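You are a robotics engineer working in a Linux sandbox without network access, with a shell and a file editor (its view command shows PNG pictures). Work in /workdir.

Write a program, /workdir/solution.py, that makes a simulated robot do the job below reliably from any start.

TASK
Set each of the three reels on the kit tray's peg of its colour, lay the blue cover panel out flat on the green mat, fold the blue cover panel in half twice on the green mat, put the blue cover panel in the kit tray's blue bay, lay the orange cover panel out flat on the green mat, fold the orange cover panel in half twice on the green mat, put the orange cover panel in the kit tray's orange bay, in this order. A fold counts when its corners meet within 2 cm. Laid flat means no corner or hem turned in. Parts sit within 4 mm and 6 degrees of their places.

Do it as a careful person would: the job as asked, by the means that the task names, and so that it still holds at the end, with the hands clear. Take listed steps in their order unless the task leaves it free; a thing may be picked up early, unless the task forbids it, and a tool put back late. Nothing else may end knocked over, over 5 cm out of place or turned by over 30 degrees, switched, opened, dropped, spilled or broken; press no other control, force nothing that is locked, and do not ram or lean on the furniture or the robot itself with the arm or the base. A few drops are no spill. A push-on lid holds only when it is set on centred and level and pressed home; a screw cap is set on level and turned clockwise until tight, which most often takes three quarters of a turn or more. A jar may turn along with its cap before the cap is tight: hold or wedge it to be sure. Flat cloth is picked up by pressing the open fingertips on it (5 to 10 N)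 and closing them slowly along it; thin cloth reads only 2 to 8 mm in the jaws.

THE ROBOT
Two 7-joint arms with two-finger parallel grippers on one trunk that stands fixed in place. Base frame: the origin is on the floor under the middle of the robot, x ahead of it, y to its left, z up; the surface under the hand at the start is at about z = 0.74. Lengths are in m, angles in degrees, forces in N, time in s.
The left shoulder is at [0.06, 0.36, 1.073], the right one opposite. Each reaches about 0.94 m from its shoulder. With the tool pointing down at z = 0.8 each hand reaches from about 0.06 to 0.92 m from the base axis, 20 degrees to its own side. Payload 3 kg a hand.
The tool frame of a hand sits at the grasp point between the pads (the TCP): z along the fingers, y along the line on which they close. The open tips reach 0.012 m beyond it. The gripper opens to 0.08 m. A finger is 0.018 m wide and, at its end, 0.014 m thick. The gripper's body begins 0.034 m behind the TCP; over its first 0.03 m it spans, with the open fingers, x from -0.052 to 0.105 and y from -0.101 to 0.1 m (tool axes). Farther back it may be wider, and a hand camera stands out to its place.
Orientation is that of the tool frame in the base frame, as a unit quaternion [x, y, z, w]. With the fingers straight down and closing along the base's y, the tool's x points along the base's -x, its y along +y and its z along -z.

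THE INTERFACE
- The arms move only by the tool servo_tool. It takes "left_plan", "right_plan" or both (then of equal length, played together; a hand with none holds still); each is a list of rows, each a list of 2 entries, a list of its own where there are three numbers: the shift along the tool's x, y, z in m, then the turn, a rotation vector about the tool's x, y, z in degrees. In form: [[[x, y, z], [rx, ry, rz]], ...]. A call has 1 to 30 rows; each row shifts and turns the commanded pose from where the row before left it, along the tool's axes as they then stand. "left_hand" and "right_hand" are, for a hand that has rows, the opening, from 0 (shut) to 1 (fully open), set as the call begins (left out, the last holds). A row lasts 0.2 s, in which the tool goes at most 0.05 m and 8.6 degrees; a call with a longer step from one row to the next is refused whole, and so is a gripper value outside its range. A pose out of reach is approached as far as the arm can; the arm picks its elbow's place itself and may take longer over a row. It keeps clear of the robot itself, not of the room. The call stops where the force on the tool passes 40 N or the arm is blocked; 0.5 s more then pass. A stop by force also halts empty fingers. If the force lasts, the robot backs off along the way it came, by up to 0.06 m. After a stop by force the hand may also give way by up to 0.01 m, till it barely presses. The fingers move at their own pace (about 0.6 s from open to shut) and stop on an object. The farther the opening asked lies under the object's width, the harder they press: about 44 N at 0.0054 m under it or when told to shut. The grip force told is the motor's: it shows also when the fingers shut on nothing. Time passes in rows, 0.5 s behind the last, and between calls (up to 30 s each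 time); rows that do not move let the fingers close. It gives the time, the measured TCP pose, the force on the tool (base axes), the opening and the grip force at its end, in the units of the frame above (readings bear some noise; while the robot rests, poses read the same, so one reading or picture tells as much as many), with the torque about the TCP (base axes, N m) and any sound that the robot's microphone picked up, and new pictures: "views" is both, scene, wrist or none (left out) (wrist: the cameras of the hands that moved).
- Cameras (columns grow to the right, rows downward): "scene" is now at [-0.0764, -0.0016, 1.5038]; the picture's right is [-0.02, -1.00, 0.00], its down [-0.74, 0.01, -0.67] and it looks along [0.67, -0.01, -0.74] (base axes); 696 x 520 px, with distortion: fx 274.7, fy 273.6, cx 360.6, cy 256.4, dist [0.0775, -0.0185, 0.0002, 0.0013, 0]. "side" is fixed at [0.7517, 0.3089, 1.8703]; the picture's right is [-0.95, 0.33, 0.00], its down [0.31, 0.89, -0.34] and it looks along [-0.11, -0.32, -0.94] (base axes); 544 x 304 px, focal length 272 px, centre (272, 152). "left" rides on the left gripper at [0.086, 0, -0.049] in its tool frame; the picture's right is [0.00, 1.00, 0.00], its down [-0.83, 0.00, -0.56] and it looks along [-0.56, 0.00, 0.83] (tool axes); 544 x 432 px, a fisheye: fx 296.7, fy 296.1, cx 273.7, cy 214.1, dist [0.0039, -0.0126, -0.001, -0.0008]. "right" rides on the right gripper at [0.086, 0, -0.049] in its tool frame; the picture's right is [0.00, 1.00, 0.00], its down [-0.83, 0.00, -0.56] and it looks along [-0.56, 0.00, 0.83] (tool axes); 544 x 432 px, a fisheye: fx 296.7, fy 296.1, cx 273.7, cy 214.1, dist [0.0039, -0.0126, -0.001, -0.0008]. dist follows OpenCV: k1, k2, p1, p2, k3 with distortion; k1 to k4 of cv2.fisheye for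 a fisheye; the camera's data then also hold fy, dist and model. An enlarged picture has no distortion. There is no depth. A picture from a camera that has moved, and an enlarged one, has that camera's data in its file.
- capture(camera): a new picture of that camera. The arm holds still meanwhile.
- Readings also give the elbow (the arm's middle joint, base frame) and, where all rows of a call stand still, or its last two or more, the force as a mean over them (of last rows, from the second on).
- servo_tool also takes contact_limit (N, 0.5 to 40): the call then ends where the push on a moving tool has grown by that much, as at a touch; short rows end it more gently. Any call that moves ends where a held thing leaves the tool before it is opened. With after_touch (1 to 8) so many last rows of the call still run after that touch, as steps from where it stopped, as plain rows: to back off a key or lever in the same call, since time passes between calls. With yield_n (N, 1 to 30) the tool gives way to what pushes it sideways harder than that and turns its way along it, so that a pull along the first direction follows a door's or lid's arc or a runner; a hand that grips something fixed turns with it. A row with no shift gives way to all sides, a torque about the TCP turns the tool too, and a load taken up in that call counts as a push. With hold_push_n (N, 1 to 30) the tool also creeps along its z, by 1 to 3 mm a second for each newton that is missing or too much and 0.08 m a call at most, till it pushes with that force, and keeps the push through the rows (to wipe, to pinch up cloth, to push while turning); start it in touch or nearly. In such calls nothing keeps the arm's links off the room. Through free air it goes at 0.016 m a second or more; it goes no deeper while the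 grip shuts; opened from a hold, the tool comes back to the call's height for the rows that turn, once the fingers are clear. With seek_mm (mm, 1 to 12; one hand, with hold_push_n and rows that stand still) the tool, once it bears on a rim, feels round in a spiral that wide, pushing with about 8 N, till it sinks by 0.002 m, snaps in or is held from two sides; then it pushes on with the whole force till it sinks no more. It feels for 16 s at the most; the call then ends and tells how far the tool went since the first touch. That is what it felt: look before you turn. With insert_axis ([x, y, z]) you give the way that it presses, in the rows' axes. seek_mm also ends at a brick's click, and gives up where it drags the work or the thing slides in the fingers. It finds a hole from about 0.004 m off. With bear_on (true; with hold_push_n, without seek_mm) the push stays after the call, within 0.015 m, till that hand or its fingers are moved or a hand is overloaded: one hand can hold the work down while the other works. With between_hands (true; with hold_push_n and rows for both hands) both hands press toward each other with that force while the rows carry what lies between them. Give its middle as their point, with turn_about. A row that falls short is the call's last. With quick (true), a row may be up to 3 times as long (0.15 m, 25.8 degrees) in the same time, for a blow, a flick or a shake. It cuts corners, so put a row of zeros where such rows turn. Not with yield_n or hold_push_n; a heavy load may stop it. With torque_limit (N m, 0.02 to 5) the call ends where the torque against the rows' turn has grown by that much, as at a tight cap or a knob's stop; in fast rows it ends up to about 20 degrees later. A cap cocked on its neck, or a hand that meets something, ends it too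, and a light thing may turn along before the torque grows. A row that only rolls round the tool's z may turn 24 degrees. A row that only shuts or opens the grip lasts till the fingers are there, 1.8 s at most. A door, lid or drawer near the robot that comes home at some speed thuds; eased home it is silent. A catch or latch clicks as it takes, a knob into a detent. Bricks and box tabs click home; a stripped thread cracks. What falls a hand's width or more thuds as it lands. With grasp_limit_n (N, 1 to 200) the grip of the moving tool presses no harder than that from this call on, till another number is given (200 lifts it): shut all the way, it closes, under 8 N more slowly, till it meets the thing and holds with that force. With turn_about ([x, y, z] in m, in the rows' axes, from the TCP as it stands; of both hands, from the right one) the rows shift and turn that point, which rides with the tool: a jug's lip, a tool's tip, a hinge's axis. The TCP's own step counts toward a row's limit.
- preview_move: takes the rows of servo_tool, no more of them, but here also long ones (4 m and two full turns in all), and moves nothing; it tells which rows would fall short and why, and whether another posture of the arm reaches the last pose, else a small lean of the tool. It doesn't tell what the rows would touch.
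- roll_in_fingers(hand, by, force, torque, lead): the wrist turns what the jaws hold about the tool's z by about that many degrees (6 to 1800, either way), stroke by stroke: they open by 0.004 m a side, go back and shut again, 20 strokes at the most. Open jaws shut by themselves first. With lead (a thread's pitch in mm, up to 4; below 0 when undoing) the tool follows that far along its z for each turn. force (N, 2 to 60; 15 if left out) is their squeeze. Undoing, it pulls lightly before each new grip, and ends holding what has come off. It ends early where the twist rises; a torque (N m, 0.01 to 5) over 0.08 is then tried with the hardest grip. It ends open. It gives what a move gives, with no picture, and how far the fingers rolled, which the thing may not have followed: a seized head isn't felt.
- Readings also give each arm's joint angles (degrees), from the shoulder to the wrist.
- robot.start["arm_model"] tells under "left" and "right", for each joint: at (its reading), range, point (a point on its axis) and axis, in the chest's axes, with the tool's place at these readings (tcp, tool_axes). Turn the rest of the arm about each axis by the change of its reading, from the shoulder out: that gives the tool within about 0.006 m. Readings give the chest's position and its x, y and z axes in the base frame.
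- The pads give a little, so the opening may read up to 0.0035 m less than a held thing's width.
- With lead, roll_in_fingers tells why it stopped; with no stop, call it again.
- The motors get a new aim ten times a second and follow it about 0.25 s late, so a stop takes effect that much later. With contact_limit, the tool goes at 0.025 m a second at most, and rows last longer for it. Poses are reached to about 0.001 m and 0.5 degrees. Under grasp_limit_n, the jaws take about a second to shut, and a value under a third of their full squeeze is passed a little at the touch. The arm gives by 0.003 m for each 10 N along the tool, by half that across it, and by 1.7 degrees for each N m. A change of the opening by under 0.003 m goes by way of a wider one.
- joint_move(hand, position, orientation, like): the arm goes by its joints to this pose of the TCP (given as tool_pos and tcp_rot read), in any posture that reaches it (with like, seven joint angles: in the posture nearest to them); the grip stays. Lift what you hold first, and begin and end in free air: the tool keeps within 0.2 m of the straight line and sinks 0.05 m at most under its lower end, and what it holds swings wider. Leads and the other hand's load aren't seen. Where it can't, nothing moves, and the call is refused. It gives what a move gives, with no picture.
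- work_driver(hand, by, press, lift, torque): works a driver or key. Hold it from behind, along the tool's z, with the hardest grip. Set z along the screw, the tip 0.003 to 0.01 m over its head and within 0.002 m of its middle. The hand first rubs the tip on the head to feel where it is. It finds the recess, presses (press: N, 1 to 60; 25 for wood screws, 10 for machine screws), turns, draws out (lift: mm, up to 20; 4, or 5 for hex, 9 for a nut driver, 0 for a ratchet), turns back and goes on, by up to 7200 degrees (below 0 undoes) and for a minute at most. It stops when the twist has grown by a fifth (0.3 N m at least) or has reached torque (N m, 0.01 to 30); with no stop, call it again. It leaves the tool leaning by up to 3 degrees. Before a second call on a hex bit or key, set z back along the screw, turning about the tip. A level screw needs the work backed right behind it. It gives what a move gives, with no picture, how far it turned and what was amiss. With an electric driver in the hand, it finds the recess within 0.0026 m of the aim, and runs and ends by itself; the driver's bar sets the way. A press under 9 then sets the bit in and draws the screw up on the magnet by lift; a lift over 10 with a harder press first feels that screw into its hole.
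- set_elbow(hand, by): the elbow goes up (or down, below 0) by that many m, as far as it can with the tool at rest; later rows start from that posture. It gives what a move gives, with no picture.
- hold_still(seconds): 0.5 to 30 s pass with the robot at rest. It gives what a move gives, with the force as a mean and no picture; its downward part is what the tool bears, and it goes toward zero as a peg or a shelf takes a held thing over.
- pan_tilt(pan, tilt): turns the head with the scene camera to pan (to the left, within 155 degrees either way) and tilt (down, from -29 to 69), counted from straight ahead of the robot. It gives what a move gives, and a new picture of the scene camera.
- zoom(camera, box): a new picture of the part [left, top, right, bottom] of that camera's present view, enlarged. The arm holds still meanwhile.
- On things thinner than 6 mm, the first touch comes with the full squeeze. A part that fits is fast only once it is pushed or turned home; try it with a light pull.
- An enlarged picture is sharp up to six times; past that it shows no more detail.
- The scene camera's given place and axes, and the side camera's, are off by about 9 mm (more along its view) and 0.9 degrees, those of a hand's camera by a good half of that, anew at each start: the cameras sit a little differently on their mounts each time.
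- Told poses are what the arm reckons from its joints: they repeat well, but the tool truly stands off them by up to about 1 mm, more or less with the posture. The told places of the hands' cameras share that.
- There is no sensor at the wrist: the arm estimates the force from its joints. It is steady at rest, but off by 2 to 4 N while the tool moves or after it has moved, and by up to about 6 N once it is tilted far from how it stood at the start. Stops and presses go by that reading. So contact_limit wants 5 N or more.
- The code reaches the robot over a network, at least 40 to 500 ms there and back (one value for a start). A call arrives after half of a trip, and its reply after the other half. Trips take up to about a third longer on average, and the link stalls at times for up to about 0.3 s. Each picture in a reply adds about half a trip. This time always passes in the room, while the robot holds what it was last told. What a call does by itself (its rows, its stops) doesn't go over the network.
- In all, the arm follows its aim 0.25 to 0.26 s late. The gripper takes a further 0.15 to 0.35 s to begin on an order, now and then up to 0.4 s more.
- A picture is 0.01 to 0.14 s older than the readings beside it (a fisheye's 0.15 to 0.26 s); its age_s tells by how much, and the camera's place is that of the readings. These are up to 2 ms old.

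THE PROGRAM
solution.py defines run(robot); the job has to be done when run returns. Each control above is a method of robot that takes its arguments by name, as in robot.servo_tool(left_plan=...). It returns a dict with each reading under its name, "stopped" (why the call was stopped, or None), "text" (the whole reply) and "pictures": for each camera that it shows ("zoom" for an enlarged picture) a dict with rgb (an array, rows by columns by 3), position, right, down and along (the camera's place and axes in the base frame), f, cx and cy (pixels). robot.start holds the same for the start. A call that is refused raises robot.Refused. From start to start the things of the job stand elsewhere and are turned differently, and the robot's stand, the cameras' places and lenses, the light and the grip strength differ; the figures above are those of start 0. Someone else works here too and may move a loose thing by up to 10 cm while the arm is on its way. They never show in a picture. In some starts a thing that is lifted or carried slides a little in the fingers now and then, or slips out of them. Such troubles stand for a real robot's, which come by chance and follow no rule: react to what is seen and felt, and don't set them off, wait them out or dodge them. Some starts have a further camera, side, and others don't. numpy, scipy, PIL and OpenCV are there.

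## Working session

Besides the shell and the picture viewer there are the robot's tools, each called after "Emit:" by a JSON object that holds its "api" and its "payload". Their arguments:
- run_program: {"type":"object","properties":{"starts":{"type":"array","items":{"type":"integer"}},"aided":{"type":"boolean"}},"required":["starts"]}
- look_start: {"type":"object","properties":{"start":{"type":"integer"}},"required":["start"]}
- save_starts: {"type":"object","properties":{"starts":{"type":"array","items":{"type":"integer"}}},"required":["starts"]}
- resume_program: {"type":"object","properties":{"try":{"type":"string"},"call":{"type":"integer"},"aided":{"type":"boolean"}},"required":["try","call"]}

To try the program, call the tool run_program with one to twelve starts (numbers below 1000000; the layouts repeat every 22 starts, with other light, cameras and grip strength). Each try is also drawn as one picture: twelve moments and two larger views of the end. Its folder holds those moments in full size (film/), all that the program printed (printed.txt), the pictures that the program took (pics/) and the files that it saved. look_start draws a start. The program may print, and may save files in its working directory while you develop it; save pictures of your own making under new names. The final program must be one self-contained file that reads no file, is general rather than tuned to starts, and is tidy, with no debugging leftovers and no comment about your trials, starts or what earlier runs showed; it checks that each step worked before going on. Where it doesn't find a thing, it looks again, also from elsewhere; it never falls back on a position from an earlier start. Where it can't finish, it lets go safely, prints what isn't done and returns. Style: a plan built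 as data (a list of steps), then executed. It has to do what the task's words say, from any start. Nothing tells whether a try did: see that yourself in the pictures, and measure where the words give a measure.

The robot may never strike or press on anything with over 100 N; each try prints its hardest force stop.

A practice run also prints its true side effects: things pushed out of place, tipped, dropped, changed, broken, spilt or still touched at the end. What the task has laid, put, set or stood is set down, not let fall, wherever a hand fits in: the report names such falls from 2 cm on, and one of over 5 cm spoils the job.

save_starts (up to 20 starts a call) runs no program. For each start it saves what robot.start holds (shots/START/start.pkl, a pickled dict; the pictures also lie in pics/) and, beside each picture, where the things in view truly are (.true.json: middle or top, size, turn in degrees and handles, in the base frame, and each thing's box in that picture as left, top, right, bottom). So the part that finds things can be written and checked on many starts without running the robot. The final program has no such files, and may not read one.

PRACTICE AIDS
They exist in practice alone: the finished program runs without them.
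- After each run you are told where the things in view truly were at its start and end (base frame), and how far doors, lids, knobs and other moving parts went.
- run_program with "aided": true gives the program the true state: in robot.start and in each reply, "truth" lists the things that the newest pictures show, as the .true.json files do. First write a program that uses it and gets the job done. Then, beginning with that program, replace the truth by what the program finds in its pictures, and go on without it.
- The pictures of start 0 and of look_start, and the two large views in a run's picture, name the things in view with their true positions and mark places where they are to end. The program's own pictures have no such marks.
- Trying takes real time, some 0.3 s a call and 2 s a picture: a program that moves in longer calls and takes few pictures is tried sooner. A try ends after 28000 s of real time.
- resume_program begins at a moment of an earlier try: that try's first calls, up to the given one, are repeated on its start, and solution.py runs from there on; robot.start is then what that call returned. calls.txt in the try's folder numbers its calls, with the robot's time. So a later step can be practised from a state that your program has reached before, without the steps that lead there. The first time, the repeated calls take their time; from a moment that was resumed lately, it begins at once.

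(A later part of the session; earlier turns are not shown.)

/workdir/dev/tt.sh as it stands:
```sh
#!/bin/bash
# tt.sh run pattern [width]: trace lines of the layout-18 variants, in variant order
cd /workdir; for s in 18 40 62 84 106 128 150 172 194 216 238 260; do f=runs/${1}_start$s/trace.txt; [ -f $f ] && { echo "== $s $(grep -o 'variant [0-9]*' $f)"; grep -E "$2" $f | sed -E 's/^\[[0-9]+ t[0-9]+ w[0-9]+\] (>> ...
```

```bash
cd /workdir; dev/tt.sh 067 ">>|above|TROUBLE|STOP|SHORT|MOVE|REFUS" 130 | sed -E 's/^above.*\| /above /'
```

```text
== 18 variant 0
above H near 0,19 far -1,-3 ang 0.6 top26
start eb -0 et 0 top 26 | -141,140,0 -141,121,1 141,124,0 140,121,2 w 79.9 79.7
pinched 0.055 0 eb -0 et 26 top 44 | -126,123,0 -140,115,1 142,119,5 129,107,5 w 79.9 1.9
up 0.008 0 eb -0 et 28 top 42 | -126,123,0 -140,115,2 142,118,0 128,108,2 w 79.9 1.9
up 0.012 -12 eb 2 et 29 top 39 | -125,123,0 -139,115,2 141,118,0 128,108,2 w 79.9 1.9
up 0.016 -24 eb 1 et 36 top 44 | -120,123,1 -139,115,2 142,118,0 126,108,2 w 79.9 1.9
up 0.03 -24 eb 2 et 49 top 57 | -116,121,1 -139,115,2 141,116,0 117,107,2 w 79.9 1.9
up 0.05 -24 eb 8 et 71 top 77 | -103,117,1 -136,110,2 138,111,0 107,101,3 w 79.9 1.9
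== 40 variant 1
above H near -4,9 far -4,0 ang 1.2 top14
start eb -0 et -0 top 14 | -150,138,2 -146,129,1 136,135,0 132,135,2 w 80.0 79.8
pinched 0.08 0 eb 2 et 32 top 49 | -144,104,3 -144,107,3 136,119,0 105,122,3 w 80.0 2.2
up 0.008 0 eb 5 et 34 top 54 | -144,101,2 -143,104,2 134,116,0 103,120,2 w 80.0 2.2
up 0.012 -12 eb 5 et 42 top 54 | -141,102,2 -143,103,1 134,116,0 98,121,2 w 80.0 2.2
up 0.016 -24 eb 4 et 61 top 61 | -130,104,1 -143,103,2 135,115,0 90,124,2 w 80.0 2.2
up 0.03 -24 eb 3 et 88 top 70 | -115,106,1 -144,102,2 135,113,0 78,125,2 w 80.0 2.2
up 0.05 -24 eb 7 et 121 top 85 | -107,101,1 -143,96,2 132,106,0 53,119,2 w 80.0 2.2
== 62 variant 2
above H near -7,5 far -8,0 ang 0.0 top13
start eb 0 et 1 top 13 | -151,138,1 -144,133,0 138,133,0 130,133,1 w 80.2 80.2
pinched 0.055 10 eb 1 et 18 top 44 | -144,123,1 -141,128,0 140,121,0 120,120,1 w 80.2 1.9
up 0.008 10 eb 1 et 12 top 22 | -148,130,1 -141,129,0 140,114,0 122,114,1 w 80.2 1.9
up 0.012 -2 eb 1 et 11 top 31 | -148,131,1 -141,129,0 140,114,0 123,115,1 w 80.2 1.9
up 0.016 -14 eb 1 et 19 top 39 | -146,131,1 -141,129,0 140,114,0 117,117,1 w 80.2 1.9
up 0.03 -14 eb 1 et 32 top 54 | -140,130,1 -141,129,0 140,114,0 110,120,1 w 80.2 1.9
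up 0.05 -14 eb 8 et 54 top 72 | -129,126,1 -137,125,0 136,106,0 99,116,0 w 80.2 1.9
== 84 variant 3
above H near -8,4 far -8,0 ang 0.0 top13
start eb 0 et -0 top 13 | -150,138,1 -142,134,0 140,134,0 132,134,3 w 79.8 79.5
pinched 0.08 10 eb 1 et 61 top 48 | -136,114,2 -139,127,0 142,122,0 84,130,3 w 79.8 2.1
up 0.008 10 eb 2 et 62 top 45 | -135,115,1 -138,128,0 142,113,0 85,123,2 w 79.8 2.1
up 0.012 -2 eb 3 et 64 top 64 | -134,115,1 -137,128,0 142,114,0 84,124,2 w 79.8 2.1
up 0.016 -14 eb 3 et 82 top 77 | -129,116,1 -137,128,0 142,114,0 71,128,3 w 79.8 2.1
up 0.03 -14 eb 4 et 109 top 82 | -123,116,1 -137,127,0 141,113,0 50,129,3 w 79.8 2.1
up 0.05 -14 eb 12 et 131 top 88 | -114,110,1 -133,120,0 137,108,0 36,124,2 w 79.8 2.1
== 106 variant 4
above H near -6,9 far -6,-4 ang -1.8 top21
start eb 1 et 0 top 21 | -140,137,1 -134,128,0 147,119,0 141,115,1 w 80.0 80.0
pinched 0.055 -12 eb 1 et 28 top 43 | -124,122,1 -134,124,1 147,116,0 129,99,2 w 80.0 2.1
up 0.01 -12 eb 1 et 32 top 43 | -122,122,1 -134,123,1 147,114,0 127,99,1 w 80.0 2.0
up 0.025 -12 eb 3 et 39 top 51 | -117,120,1 -133,122,1 146,108,0 125,94,1 w 80.0 2.0
up 0.045 -12 eb 8 et 51 top 70 | -109,113,1 -130,116,1 144,100,0 121,88,1 w 80.0 2.0
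up 0.07 -12 eb 24 et 76 top 95 | -98,101,1 -122,104,1 136,88,0 107,83,1 w 80.0 2.0
up 0.1 -12 eb 53 et 120 top 125 | -87,82,1 -108,83,1 120,64,0 75,78,1 w 80.0 2.0
== 128 variant 5
above H near -5,8 far -5,0 ang 1.2 top13
start eb -0 et -0 top 13 | -150,137,1 -145,129,0 137,135,0 132,135,3 w 80.1 80.1
pinched 0.08 -12 eb 2 et 51 top 45 | -133,105,1 -142,103,1 137,120,0 98,116,4 w 80.1 2.3
up 0.01 -12 eb 4 et 50 top 57 | -132,103,1 -141,102,1 137,116,0 100,112,3 w 80.1 2.3
up 0.025 -12 eb 4 et 51 top 64 | -130,102,1 -141,99,1 137,111,0 101,107,3 w 80.1 2.3
up 0.045 -12 eb 9 et 64 top 80 | -119,99,1 -138,93,2 135,103,0 99,100,3 w 80.1 2.3
up 0.07 -12 eb 21 et 91 top 103 | -106,90,1 -129,81,2 132,86,0 85,90,4 w 80.1 2.3
up 0.1 -12 eb 46 et 126 top 133 | -90,70,1 -110,62,1 126,63,0 66,80,2 w 80.1 2.3
== 150 variant 6
above H near -18,3 far -16,11 ang -2.2 top14
start eb 2 et -0 top 14 | -151,137,3 -133,133,2 147,122,0 131,134,2 w 80.0 80.0
pinched 0.055 0.045 0.03 0.002 eb 1 et 30 top 52 | -141,127,3 -134,128,3 147,118,1 111,131,3 w 80.0 2.0
walk 0.048 eb 1 et 34 top 30 | -139,131,3 -134,129,2 147,119,0 109,138,2 w 80.0 2.0
walk 0.078 eb 1 et 38 top 29 | -135,135,3 -134,129,1 147,119,0 109,138,2 w 80.0 2.0
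walk 0.108 eb 1 et 85 top 35 | -106,156,2 -134,129,2 147,119,0 91,143,2 w 80.0 2.0
walk 0.138 eb 1 et 105 top 36 | -108,156,2 -134,129,2 147,120,0 69,153,4 w 80.0 2.0
walk 0.168 eb 1 et 104 top 42 | -109,155,2 -134,129,2 147,120,0 69,161,2 w 80.0 1.6
== 172 variant 7
above H near -11,4 far -11,3 ang 0.0 top13
start eb 0 et -0 top 13 | -155,136,1 -144,132,0 138,132,0 127,135,2 w 79.8 79.5
pinched 0.07 0.06 0.03 0.002 eb 1 et 32 top 54 | -142,116,3 -143,118,2 138,125,2 108,122,5 w 79.8 2.2
walk 0.048 eb 2 et 20 top 34 | -148,117,1 -140,118,1 140,116,0 114,130,2 w 79.8 2.0
walk 0.078 eb 1 et 32 top 53 | -146,132,2 -141,120,1 140,116,0 104,143,3 w 79.8 2.2
walk 0.108 eb 2 et 39 top 32 | -137,142,1 -140,120,1 140,116,0 105,161,2 w 79.8 2.0
walk 0.138 eb 2 et 73 top 33 | -125,156,0 -140,120,1 140,116,0 84,167,1 w 79.8 2.0
walk 0.168 eb 2 et 51 top 31 | -122,162,1 -140,121,1 140,116,0 109,165,1 w 79.8 2.2
== 194 variant 8
above H near -17,-9 far -16,-1 ang 0.6 top14
start eb 2 et 1 top 14 | -161,120,0 -144,129,2 136,132,0 120,131,3 w 80.0 80.0
pinched 0.07 0.035 0.02 0.003 eb 2 et 44 top 50 | -139,103,3 -141,115,3 139,116,0 99,107,4 w 80.0 2.2
walk 0.038 eb 2 et 38 top 38 | -142,112,2 -140,116,2 140,115,0 102,124,2 w 80.0 2.0
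walk 0.058 eb 3 et 48 top 39 | -134,119,1 -140,116,2 139,115,0 100,126,2 w 80.0 2.0
walk 0.078 eb 3 et 54 top 38 | -131,122,1 -140,117,2 139,115,0 97,128,2 w 80.0 2.0
walk 0.098 eb 3 et 60 top 36 | -125,129,1 -140,117,2 139,115,0 97,128,2 w 80.0 2.0
walk 0.118 eb 3 et 64 top 33 | -121,133,1 -140,117,2 139,115,0 97,128,2 w 80.0 2.0
walk 0.138 eb 3 et 64 top 33 | -121,134,1 -140,117,2 139,115,0 97,129,2 w 80.0 2.0
walk 0.158 eb 3 et 64 top 34 | -121,135,1 -140,117,2 139,115,0 97,129,2 w 80.0 1.6
== 216 variant 9
above H near -13,0 far -14,-4 ang 0.4 top24
start eb -1 et -0 top 24 | -150,121,1 -137,121,1 146,123,0 132,119,3 w 79.9 79.9
pinched 0.07 0.05 0.04 0.0 eb 2 et 21 top 55 | -134,106,2 -133,111,2 147,100,0 126,86,3 w 79.9 2.4
walk 0.058 eb 12 et 50 top 41 | -113,113,1 -128,113,2 142,97,0 117,86,3 w 79.9 2.4
walk 0.098 eb 22 et 69 top 39 | -99,131,1 -125,114,2 135,103,0 112,99,3 w 79.9 4.3
walk 0.138 eb 31 et 90 top 41 | -96,134,1 -125,114,2 126,112,0 95,112,2 w 79.9 2.4
walk 0.178 eb 31 et 88 top 42 | -97,134,1 -125,114,2 126,111,0 96,112,2 w 79.9 0.0
== 238 variant 10
STOP sink row 3 (left hand): the force on the tool passed its limit at 40 N (th l:-118,2,16 y0 r0.54 F0 w55.0 r:134,4,15 y181 r0.6
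pinch TROUBLE the fingers did not get hold of the cloth l:-118,1,15 y0 r0.54 F-1 w0.0 r:134,4,15 y181 r0.63 F-0 w0.0
trouble the fingers did not get hold of the cloth
== 260 variant 11
REFUSED joint_move left joint_move was refused: it found no way there; nothing moved
above H near -10,6 far -11,3 ang -2.2 top25
start eb -0 et 1 top 25 | -142,133,3 -132,127,1 150,116,0 139,119,3 w 79.6 80.1
pinch TROUBLE the fingers did not get hold of the cloth l:4,120,15 y-88 r0.54 F9 w0.0 r:9,-66,116 y91 r0.49 F0 w80.1
trouble the fingers did not get hold of the cloth
```

```bash
cd /workdir && wc -l src/*.py && cat src/a_base.py src/b_eyes.py
```

```text
  235 src/a_base.py
  165 src/b_eyes.py
  143 src/c_find.py
   82 src/d_bench.py
  112 src/e_reels.py
  115 src/f_tray.py
  235 src/g_cloth.py
   36 src/z_plan.py
 1123 total
"""Kit job: three reels onto their pegs, two cover panels folded twice and put into their bays."""
import itertools
import math

import cv2
import numpy as np
from scipy.optimize import least_squares
from scipy.spatial.transform import Rotation

# Sizes of the furniture, the parts and the robot (m).
TABLE_Z, MAT_Z = 0.740, 0.742
MAT_HALF = np.array([0.160, 0.195])
MAT_LINES = np.linspace(-0.148, 0.148, 7), np.linspace(-0.183, 0.183, 8)
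TABLE_FROM_MAT = np.array([[-0.19, -0.60], [0.51, 0.58]])
PANEL = np.array([0.28, 0.34])
LAYER = 0.0009
HANGING = 0.162  # length of a folded panel that hangs from the fingertips
TRAY_HALF = np.array([0.118, 0.206])
BAY_Z, STRIP_Z, PEG_Z = 0.744, 0.766, 0.810
BAY_AT = {'blue': -0.1155, 'orange': 0.1155}
BAY_MARK_HALF = np.array([0.088, 0.0665])
PEG_AT = {'blue': -0.0785, 'black': 0.0, 'orange': 0.0785}
REELS = {'orange': (0.018, 0.050), 'blue': (0.018, 0.050), 'black': (0.025, 0.034)}  # radius, height
HANDS = ('left', 'right')
SIDE = {'left': 1, 'right': -1}
SHOULDER = {hand: np.array([0.06, 0.36 * SIDE[hand]]) for hand in HANDS}
REACH = 0.77  # from the shoulder, with the tool upright near the table
TIP = 0.0124  # height of the TCP when the fingertips touch a surface
GIVE = 0.0003  # how far the arm gives along the tool for each newton
CAMERA = np.array([0.086, 0, -0.049])
HAND_BOXES = np.array([[[-0.010, -0.060, -0.3], [0.010, 0.060, 0.012]], [[-0.052, -0.101, -0.3], [0.105, 0.101, -0.034]]])
DOWN = Rotation.from_quat([0, 1, 0, 0])
REST = [[0, 0, 0], [0, 0, 0]]
SQUARE = np.array([[-1, -1], [1, -1], [1, 1], [-1, 1]])  # near right, far right, far left, near left

# The outer fingertip's way at an edge that it turns up: inward and upward from the edge (m), and the hand's lean.
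PEEL_SINGLE = [(-0.007, 0, 2), (0.002, 0, 2), (0.004, 0.004, 2), (0.008, 0.011, 2), (0.015, 0.018, 2), (0.019, 0.005, 2)]
PEEL_HEM = [(-0.007, 0, 2), (0.004, 0, 2), (0.007, 0.004, 4), (0.010, 0.010, 8), (0.016, 0.017, 10), (0.020, 0.005, 10)]
PEEL_CREASE = [(-0.008, 0, 2), (0.004, 0, 2), (0.007, 0.004, 4), (0.011, 0.010, 8), (0.018, 0.017, 10), (0.024, 0.004, 10)]
TUNE = dict(inset=0.0175, aim=(0.0, 0.002), end=0.019, aside=0.0, rise=0.0, step=0.012, near_pitch=-8)


class Trouble(Exception):
    """A step did not go as it should."""


def length(v):
    return float(np.linalg.norm(v))


def unit(v):
    return np.asarray(v, float) / length(v)


def heading(v):
    return math.degrees(math.atan2(v[1], v[0]))


def towards(degrees):
    return np.array([math.cos(math.radians(degrees)), math.sin(math.radians(degrees))])


def turned(points, degrees):
    return np.asarray(points, float) @ np.array([towards(degrees), towards(degrees + 90)])


def wrap(degrees, middle=0.0, period=360.0):
    return (degrees - middle + period / 2) % period - period / 2 + middle


def ring(radius, count=12):
    return radius * np.array([towards(360 * i / count) for i in range(count)])


def at_height(xy, z):
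    xy = np.asarray(xy, float)
    return np.concatenate([xy, np.broadcast_to(z, xy.shape[:-1])[..., None]], -1)


def pose(xy, z, yaw=0.0, pitch=0.0, roll=0.0):
    """Tool pointing down. At yaw 0 the camera is on the robot's side and the jaws close along y;
    a positive pitch swings the fingers to the camera's side."""
    return np.array([xy[0], xy[1], z, yaw, pitch, roll], float)


def raised(q, dz, shift=(0, 0)):
    return q + [*shift, dz, 0, 0, 0]


def attitude(q):
    return Rotation.from_euler('z', q[3], degrees=True) * DOWN * Rotation.from_euler('YX', q[4:], degrees=True)


def tip_height(pitch):
    """Height of the TCP when the tips of the pitched fingers touch a surface."""
    return TIP * math.cos(math.radians(pitch)) + 0.009 * abs(math.sin(math.radians(pitch)))


def reach(hand, xy):
    return length(np.asarray(xy)[:2] - SHOULDER[hand])


def stretch(hand, q):
    """How far the wrist is from the shoulder."""
    return reach(hand, q[:3] - attitude(q).apply((0, 0, 0.19)))


def easy_yaw(hand, xy):
    """The yaw in the middle of the wrist's range, which spans 164 degrees to either side."""
    return heading(np.asarray(xy)[:2] - SHOULDER[hand]) - 45 * SIDE[hand]


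def twist(hand, q):
    return abs(wrap(q[3] - easy_yaw(hand, q)))


def clearance(q, points):
    """How far the open hand stays from these points on its way down to a pose."""
    local = attitude(q).inv().apply(points - q[:3])
    return min(np.maximum(low - local, local - high).max(1).min() for low, high in HAND_BOXES)


class Arms:
    """Moves the two hands through poses given in the base frame."""

    def __init__(self, robot):
        self.robot = robot
        self.state = dict(robot.start)
        self.middle = 0.0

    def call(self, control, **arguments):
        try:
            reply = getattr(self.robot, control)(**arguments)
        except self.robot.Refused as refusal:
            raise Trouble(f'{control} was refused: {refusal}') from refusal
        self.state.update(reply)
        return reply

    def at(self, hand):
        place, turn = self.state[hand + '_tool_pos'], Rotation.from_quat(self.state[hand + '_tcp_rot'])
        yaw = wrap(heading(turn.as_matrix()[:2, 1]) - 90, easy_yaw(hand, place))
        tilt = (attitude(pose(place, 0, yaw)).inv() * turn).as_euler('YXZ', degrees=True)
        return np.array([*place, yaw, *tilt[:2]])

    def width(self, hand):
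        return self.state[hand + '_gripper_width']

    def push(self, hand):
        return self.state[hand + '_ft_force'][2]

    def play(self, ways, rest=0, jaws=None, **options):
        """One row from each pose of a hand's way to the next. Tells why it stopped, if it did."""
        rows = {}
        for hand, way in ways.items():
            rows[hand] = []
            for a, b in zip(way[:-1], way[1:]):
                back = attitude(a).inv()
                rows[hand].append([back.apply(b[:3] - a[:3]).tolist(),
                                   (back * attitude(b)).as_rotvec(degrees=True).tolist()])
            rows[hand] += [REST] * rest
            if jaws is not None:
                options[hand + '_hand'] = float(np.clip(jaws / 0.08, 0, 1))
        for first in range(0, max(map(len, rows.values())), 30):
            reply = self.call('servo_tool', **{hand + '_plan': r[first:first + 30] for hand, r in rows.items()}, **options)
            if reply['stopped']:
                return reply['stopped']
        return None

    def glide(self, goals, step=0.045, turn=8.0, **options):
        """Goes through each hand's list of poses in straight lines, the hands in step."""
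        ways = {hand: [self.at(hand)] for hand in goals}
        for leg in zip(*goals.values()):
            leg = [pose(q, q[2], wrap(q[3], easy_yaw(hand, q)), *q[4:]) for hand, q in zip(goals, leg)]
            shifts = [goal - way[-1] for goal, way in zip(leg, ways.values())]
            count = max(max(length(d[:3]) / step, length(d[3:]) / turn) for d in shifts)
            for goal, way in zip(leg, ways.values()):
                way.extend(np.linspace(way[-1], goal, max(1, math.ceil(count - 1e-6)) + 1)[1:])
        return self.play(ways, **options)

    def move(self, goals, **options):
        """A glide that has to arrive."""
        stopped = self.glide(goals, **options)
        if stopped:
            raise Trouble('a move was ' + stopped)
        for hand, way in goals.items():
            if length(self.at(hand)[:3] - way[-1][:3]) > 0.012:
                raise Trouble(f'the {hand} hand fell short of {np.round(way[-1], 3)}')

    def go(self, hand, *way, **options):
        self.move({hand: way}, **options)

    def feel(self, hand, goal):
        """Down to a pose, slowly. Tells whether something firm stopped the hand before it."""
        for _ in range(4):
            before = self.at(hand)[2]
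            if not self.glide({hand: [goal]}, contact_limit=6) or self.at(hand)[2] < goal[2] + 0.002:
                return False
            if self.push(hand) > 5 or before - self.at(hand)[2] < 0.002:
                break
        return True

    def wait(self, hands, rows=1, **options):
        return self.play({hand: [] for hand in hands}, rest=rows, **options)

    def lift(self, hands, z, **options):
        """Straight up to that height, unless the hand is higher already."""
        goals = {hand: [raised(self.at(hand), z - self.at(hand)[2])] for hand in hands if self.at(hand)[2] < z - 0.005}
        if goals:
            self.glide(goals, **options)

    def travel(self, goals, jaws=None):
        """Empty hands, above everything on the table, by their joints, so that the elbows end upright."""
        self.lift(goals, 0.86)
        if jaws is not None and any(abs(self.width(hand) - jaws) > 0.003 for hand in goals):
            self.wait(goals, 1, jaws=jaws)
        for hand, q in goals.items():
            out = heading(q[:2] - SHOULDER[hand])
            like = [-SIDE[hand] * out, 10, 0, 115, 0, 55, -SIDE[hand] * (out - wrap(q[3], easy_yaw(hand, q)))]
            try:
                stopped = self.call('joint_move', hand=hand, position=q[:3].tolist(), like=like,
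                                    orientation=attitude(q).as_quat().tolist())['stopped']
            except Trouble:
                stopped = True
            if stopped:
                self.go(hand, q)

    def park(self, hands=HANDS):
        """Clear of the table, of the other arm and of the head camera's view."""
        goals = {'left': pose((0.48, self.middle + 0.55), 1.15, -45), 'right': pose((0.53, self.middle - 0.32), 1.17, 70)}
        self.travel({hand: goals[hand] for hand in hands if length(self.at(hand)[:3] - goals[hand][:3]) > 0.05})

    def alone(self, hand, q, **options):
        """One hand travels to its work once the other is out of the way."""
        self.park([other for other in HANDS if other != hand])
        self.travel({hand: q}, **options)


class View:
    """A picture and the geometry of its camera, whose mounting error (shift, turn) is taken out."""

    def __init__(self, picture, error):
        self.picture = picture
        self.told = np.array([picture['right'], picture['down'], picture['along']], float)
        self.place = picture['position'] + error[:3] @ self.told
        self.axes = Rotation.from_rotvec(error[3:]).as_matrix() @ self.told

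    def pixels(self, points):
        """Column and row of each point; far outside the picture for those that the lens cannot see."""
        p = self.picture
        x, y, z = np.moveaxis((points - self.place) @ self.axes.T, -1, 0)
        aside = np.hypot(x, y) + 1e-12
        angle = np.arctan2(aside, z)
        k = p.get('dist', np.zeros(5))
        if p.get('model') == 'fisheye':
            gain = angle * np.polyval([*k[3::-1], 1], angle ** 2)
        else:
            slope = np.tan(np.minimum(angle, 1.1))
            gain = slope * np.polyval([k[1], k[0], 1], slope ** 2)
        spots = np.stack([p['cx'] + p['f'] * gain * x / aside, p['cy'] + p.get('fy', p['f']) * gain * y / aside], -1)
        return np.where(angle[..., None] < 1.05, spots, -1e4)

    def colours(self, points):
        spots = self.pixels(points).astype(np.float32)
        return cv2.remap(self.picture['rgb'], spots[..., 0], spots[..., 1], cv2.INTER_LINEAR).astype(np.float32)

    def onto(self, points, z):
        """Where the lines of sight through these points meet the level z."""
        rays = np.asarray(points) - self.place
        return self.place[:2] + rays[..., :2] * (z - self.place[2]) / rays[..., 2:]


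class Chart:
    """A level rectangle of the room as a view shows it, straightened: columns along x, rows along y."""

    def __init__(self, view, low, high, z, grain):
        self.low, self.grain = np.asarray(low, float), grain
        xs, ys = (np.arange(a, b, grain) for a, b in zip(low, high))
        self.xy = np.stack(np.meshgrid(xs, ys), -1)
        self.rgb = view.colours(at_height(self.xy, z))
        self.bright = self.rgb.mean(-1)

    def disc(self, across):
        return cv2.getStructuringElement(cv2.MORPH_ELLIPSE, (2 * round(across / self.grain / 2) + 1,) * 2)

    def mask(self, colour):
        return tinted(self.rgb, colour).astype(np.uint8)

    def opened(self, mask, across):
        """Without whatever is narrower than that."""
        return cv2.morphologyEx(mask, cv2.MORPH_OPEN, self.disc(across))

    def closed(self, mask, across):
        return cv2.morphologyEx(mask, cv2.MORPH_CLOSE, self.disc(across))

    def outlines(self, mask):
        """The rims of the mask's patches, the largest first."""
        rims = cv2.findContours(mask, cv2.RETR_EXTERNAL, cv2.CHAIN_APPROX_NONE)[0]
        return [self.low + self.grain * rim[:, 0] for rim in sorted(rims, key=cv2.contourArea, reverse=True)]


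def tinted(rgb, colour):
    """Which pixels have that colour, in any light."""
    total = rgb.sum(-1)
    if colour == 'black':
        return (total > 0) & (rgb.max(-1) < 75) & (np.ptp(rgb, axis=-1) < 18)
    channel, least = {'orange': (0, 0.22), 'green': (1, 0.065), 'blue': (2, 0.13)}[colour]
    return 1.5 * rgb[..., channel] - 0.5 * total > least * (total + 30)


def find_mat(view, low, high):
    """The mat's middle, from its near, far and right edges; a panel may hide the left one."""
    chart = Chart(view, low, high, MAT_Z, 0.002)
    green = chart.xy[chart.opened(chart.closed(chart.mask('green'), 0.004), 0.008) > 0]
    if len(green) < 2000:
        raise Trouble('the green mat is not to be seen')
    green = green[np.all(np.abs(green - np.median(green, 0)) < 2 * MAT_HALF, 1)]
    return np.array([(green[:, 0].min() + green[:, 0].max()) / 2, green[:, 1].min() + MAT_HALF[1]])


def grid_marks(view, near):
    """Points on the mat's printed lines: where each seems to be, across which axis its line lies, and how far out."""
    middle = find_mat(view, near - MAT_HALF - 0.06, near + MAT_HALF + 0.06)
    chart = Chart(view, middle - MAT_HALF - 0.01, middle + MAT_HALF + 0.01, MAT_Z, 0.001)
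    bare = cv2.erode(chart.closed(chart.mask('green'), 0.005), chart.disc(0.010)) > 0
    marks = []
    for axis in (0, 1):
        blur = lambda wide: cv2.GaussianBlur(chart.bright, (0, 0), sigmaX=(wide, 4)[axis], sigmaY=(4, wide)[axis])
        ridge = (blur(1.0) + 5) / (blur(2.5) + 5) - 1
        before, after = np.roll(ridge, 1, 1 - axis), np.roll(ridge, -1, 1 - axis)
        crest = bare & (ridge > 0.003 + 4 * np.median(np.abs(ridge[bare]))) & (ridge > before) & (ridge >= after)
        crest &= np.indices(ridge.shape)[axis] % 8 == 0
        xy = chart.xy[crest]
        xy[:, axis] += chart.grain * (after - before)[crest] / (2 * (2 * ridge - before - after)[crest])
        lines = middle[axis] + MAT_LINES[axis]
        nearest = np.abs(xy[:, axis, None] - lines).argmin(1)
        marks += [(*p, axis, MAT_LINES[axis][i]) for p, i in zip(xy, nearest) if abs(p[axis] - lines[i]) < 0.014]
    return np.reshape(marks, (-1, 4))


def calibrate(sightings, mat):
    """The mat's middle and each camera's mounting error, from (camera, picture, grid marks) of several views."""
    cameras = sorted({camera for camera, _, _ in sightings})
    spread = np.tile([0.006] * 3 + [0.012] * 3, len(cameras))

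    def misfit(guess):
        errors = dict(zip(cameras, guess[2:].reshape(-1, 6)))
        parts = [guess[2:] / spread * 0.5]
        for camera, picture, marks in sightings:
            view = View(picture, errors[camera])
            rays = (at_height(marks[:, :2], MAT_Z) - picture['position']) @ view.told.T @ view.axes
            off = view.onto(view.place + rays, MAT_Z) - guess[:2]
            parts.append((np.where(marks[:, 2], off[:, 1], off[:, 0]) - marks[:, 3]) / 0.001)
        return np.concatenate(parts)

    guess = np.concatenate([mat, np.zeros_like(spread)])
    for loss in ('soft_l1', 'cauchy'):
        fit = least_squares(misfit, guess, loss=loss, f_scale=0.7, x_scale=0.01)
        guess = fit.x
    if min(len(marks) for _, _, marks in sightings) < 40 or np.median(np.abs(fit.fun)) > 0.8:
        raise Trouble("the cameras do not agree on the mat's grid")
    return guess[:2], dict(zip(cameras, guess[2:].reshape(-1, 6)))


class Eyes:
    """Takes pictures with the head camera and the hand cameras."""

    def __init__(self, arms):
        self.arms = arms
        self.errors = {camera: np.zeros(6) for camera in ('scene', *HANDS)}
        self.wide = arms.state['pictures']['scene']

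    def camera(self, name):
        return View(self.arms.call('capture', camera=name)['pictures'][name], self.errors[name])

    def head(self, low, high):
        """An enlarged picture of that rectangle of the table."""
        spots = View(self.wide, self.errors['scene']).pixels(at_height(np.where(SQUARE > 0, high, low), MAT_Z))
        last = np.array(self.wide['rgb'].shape[1::-1]) - 1
        box = np.clip([spots.min(0) - 4, spots.max(0) + 4], 0, last)
        return View(self.arms.call('zoom', camera='scene', box=box.astype(int).ravel().tolist())['pictures']['zoom'],
                    self.errors['scene'])

    def above(self, hand, xy, height, yaw, pitch=25.0):
        """A picture from straight above a place."""
        q = pose(xy, MAT_Z + height, yaw, pitch)
        q[:3] -= attitude(q).apply(CAMERA)
        self.arms.alone(hand, q, jaws=0.08)
        return self.camera(hand)

    def calibrate(self, rise):
        """Finds the mat and, on its printed grid, how each camera really sits. Gives the mat's middle."""
        self.arms.park()
        mat = find_mat(self.camera('scene'), (0.2, -0.6), (1.0, 0.6))
        views = [('scene', self.head(mat - 0.22, mat + 0.22))]
        for hand, yaw, back in (('left', -90, 0.04), ('right', 180, 0.05), ('right', 0, 0.05)):
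            self.arms.alone(hand, pose(mat - back * towards(yaw), 0.95 + rise, yaw), jaws=0.08)
            views.append((hand, self.camera(hand)))
        sightings = [(camera, view.picture, grid_marks(View(view.picture, np.zeros(6)), mat)) for camera, view in views]
        mat, self.errors = calibrate(sightings, mat)
        return mat
```

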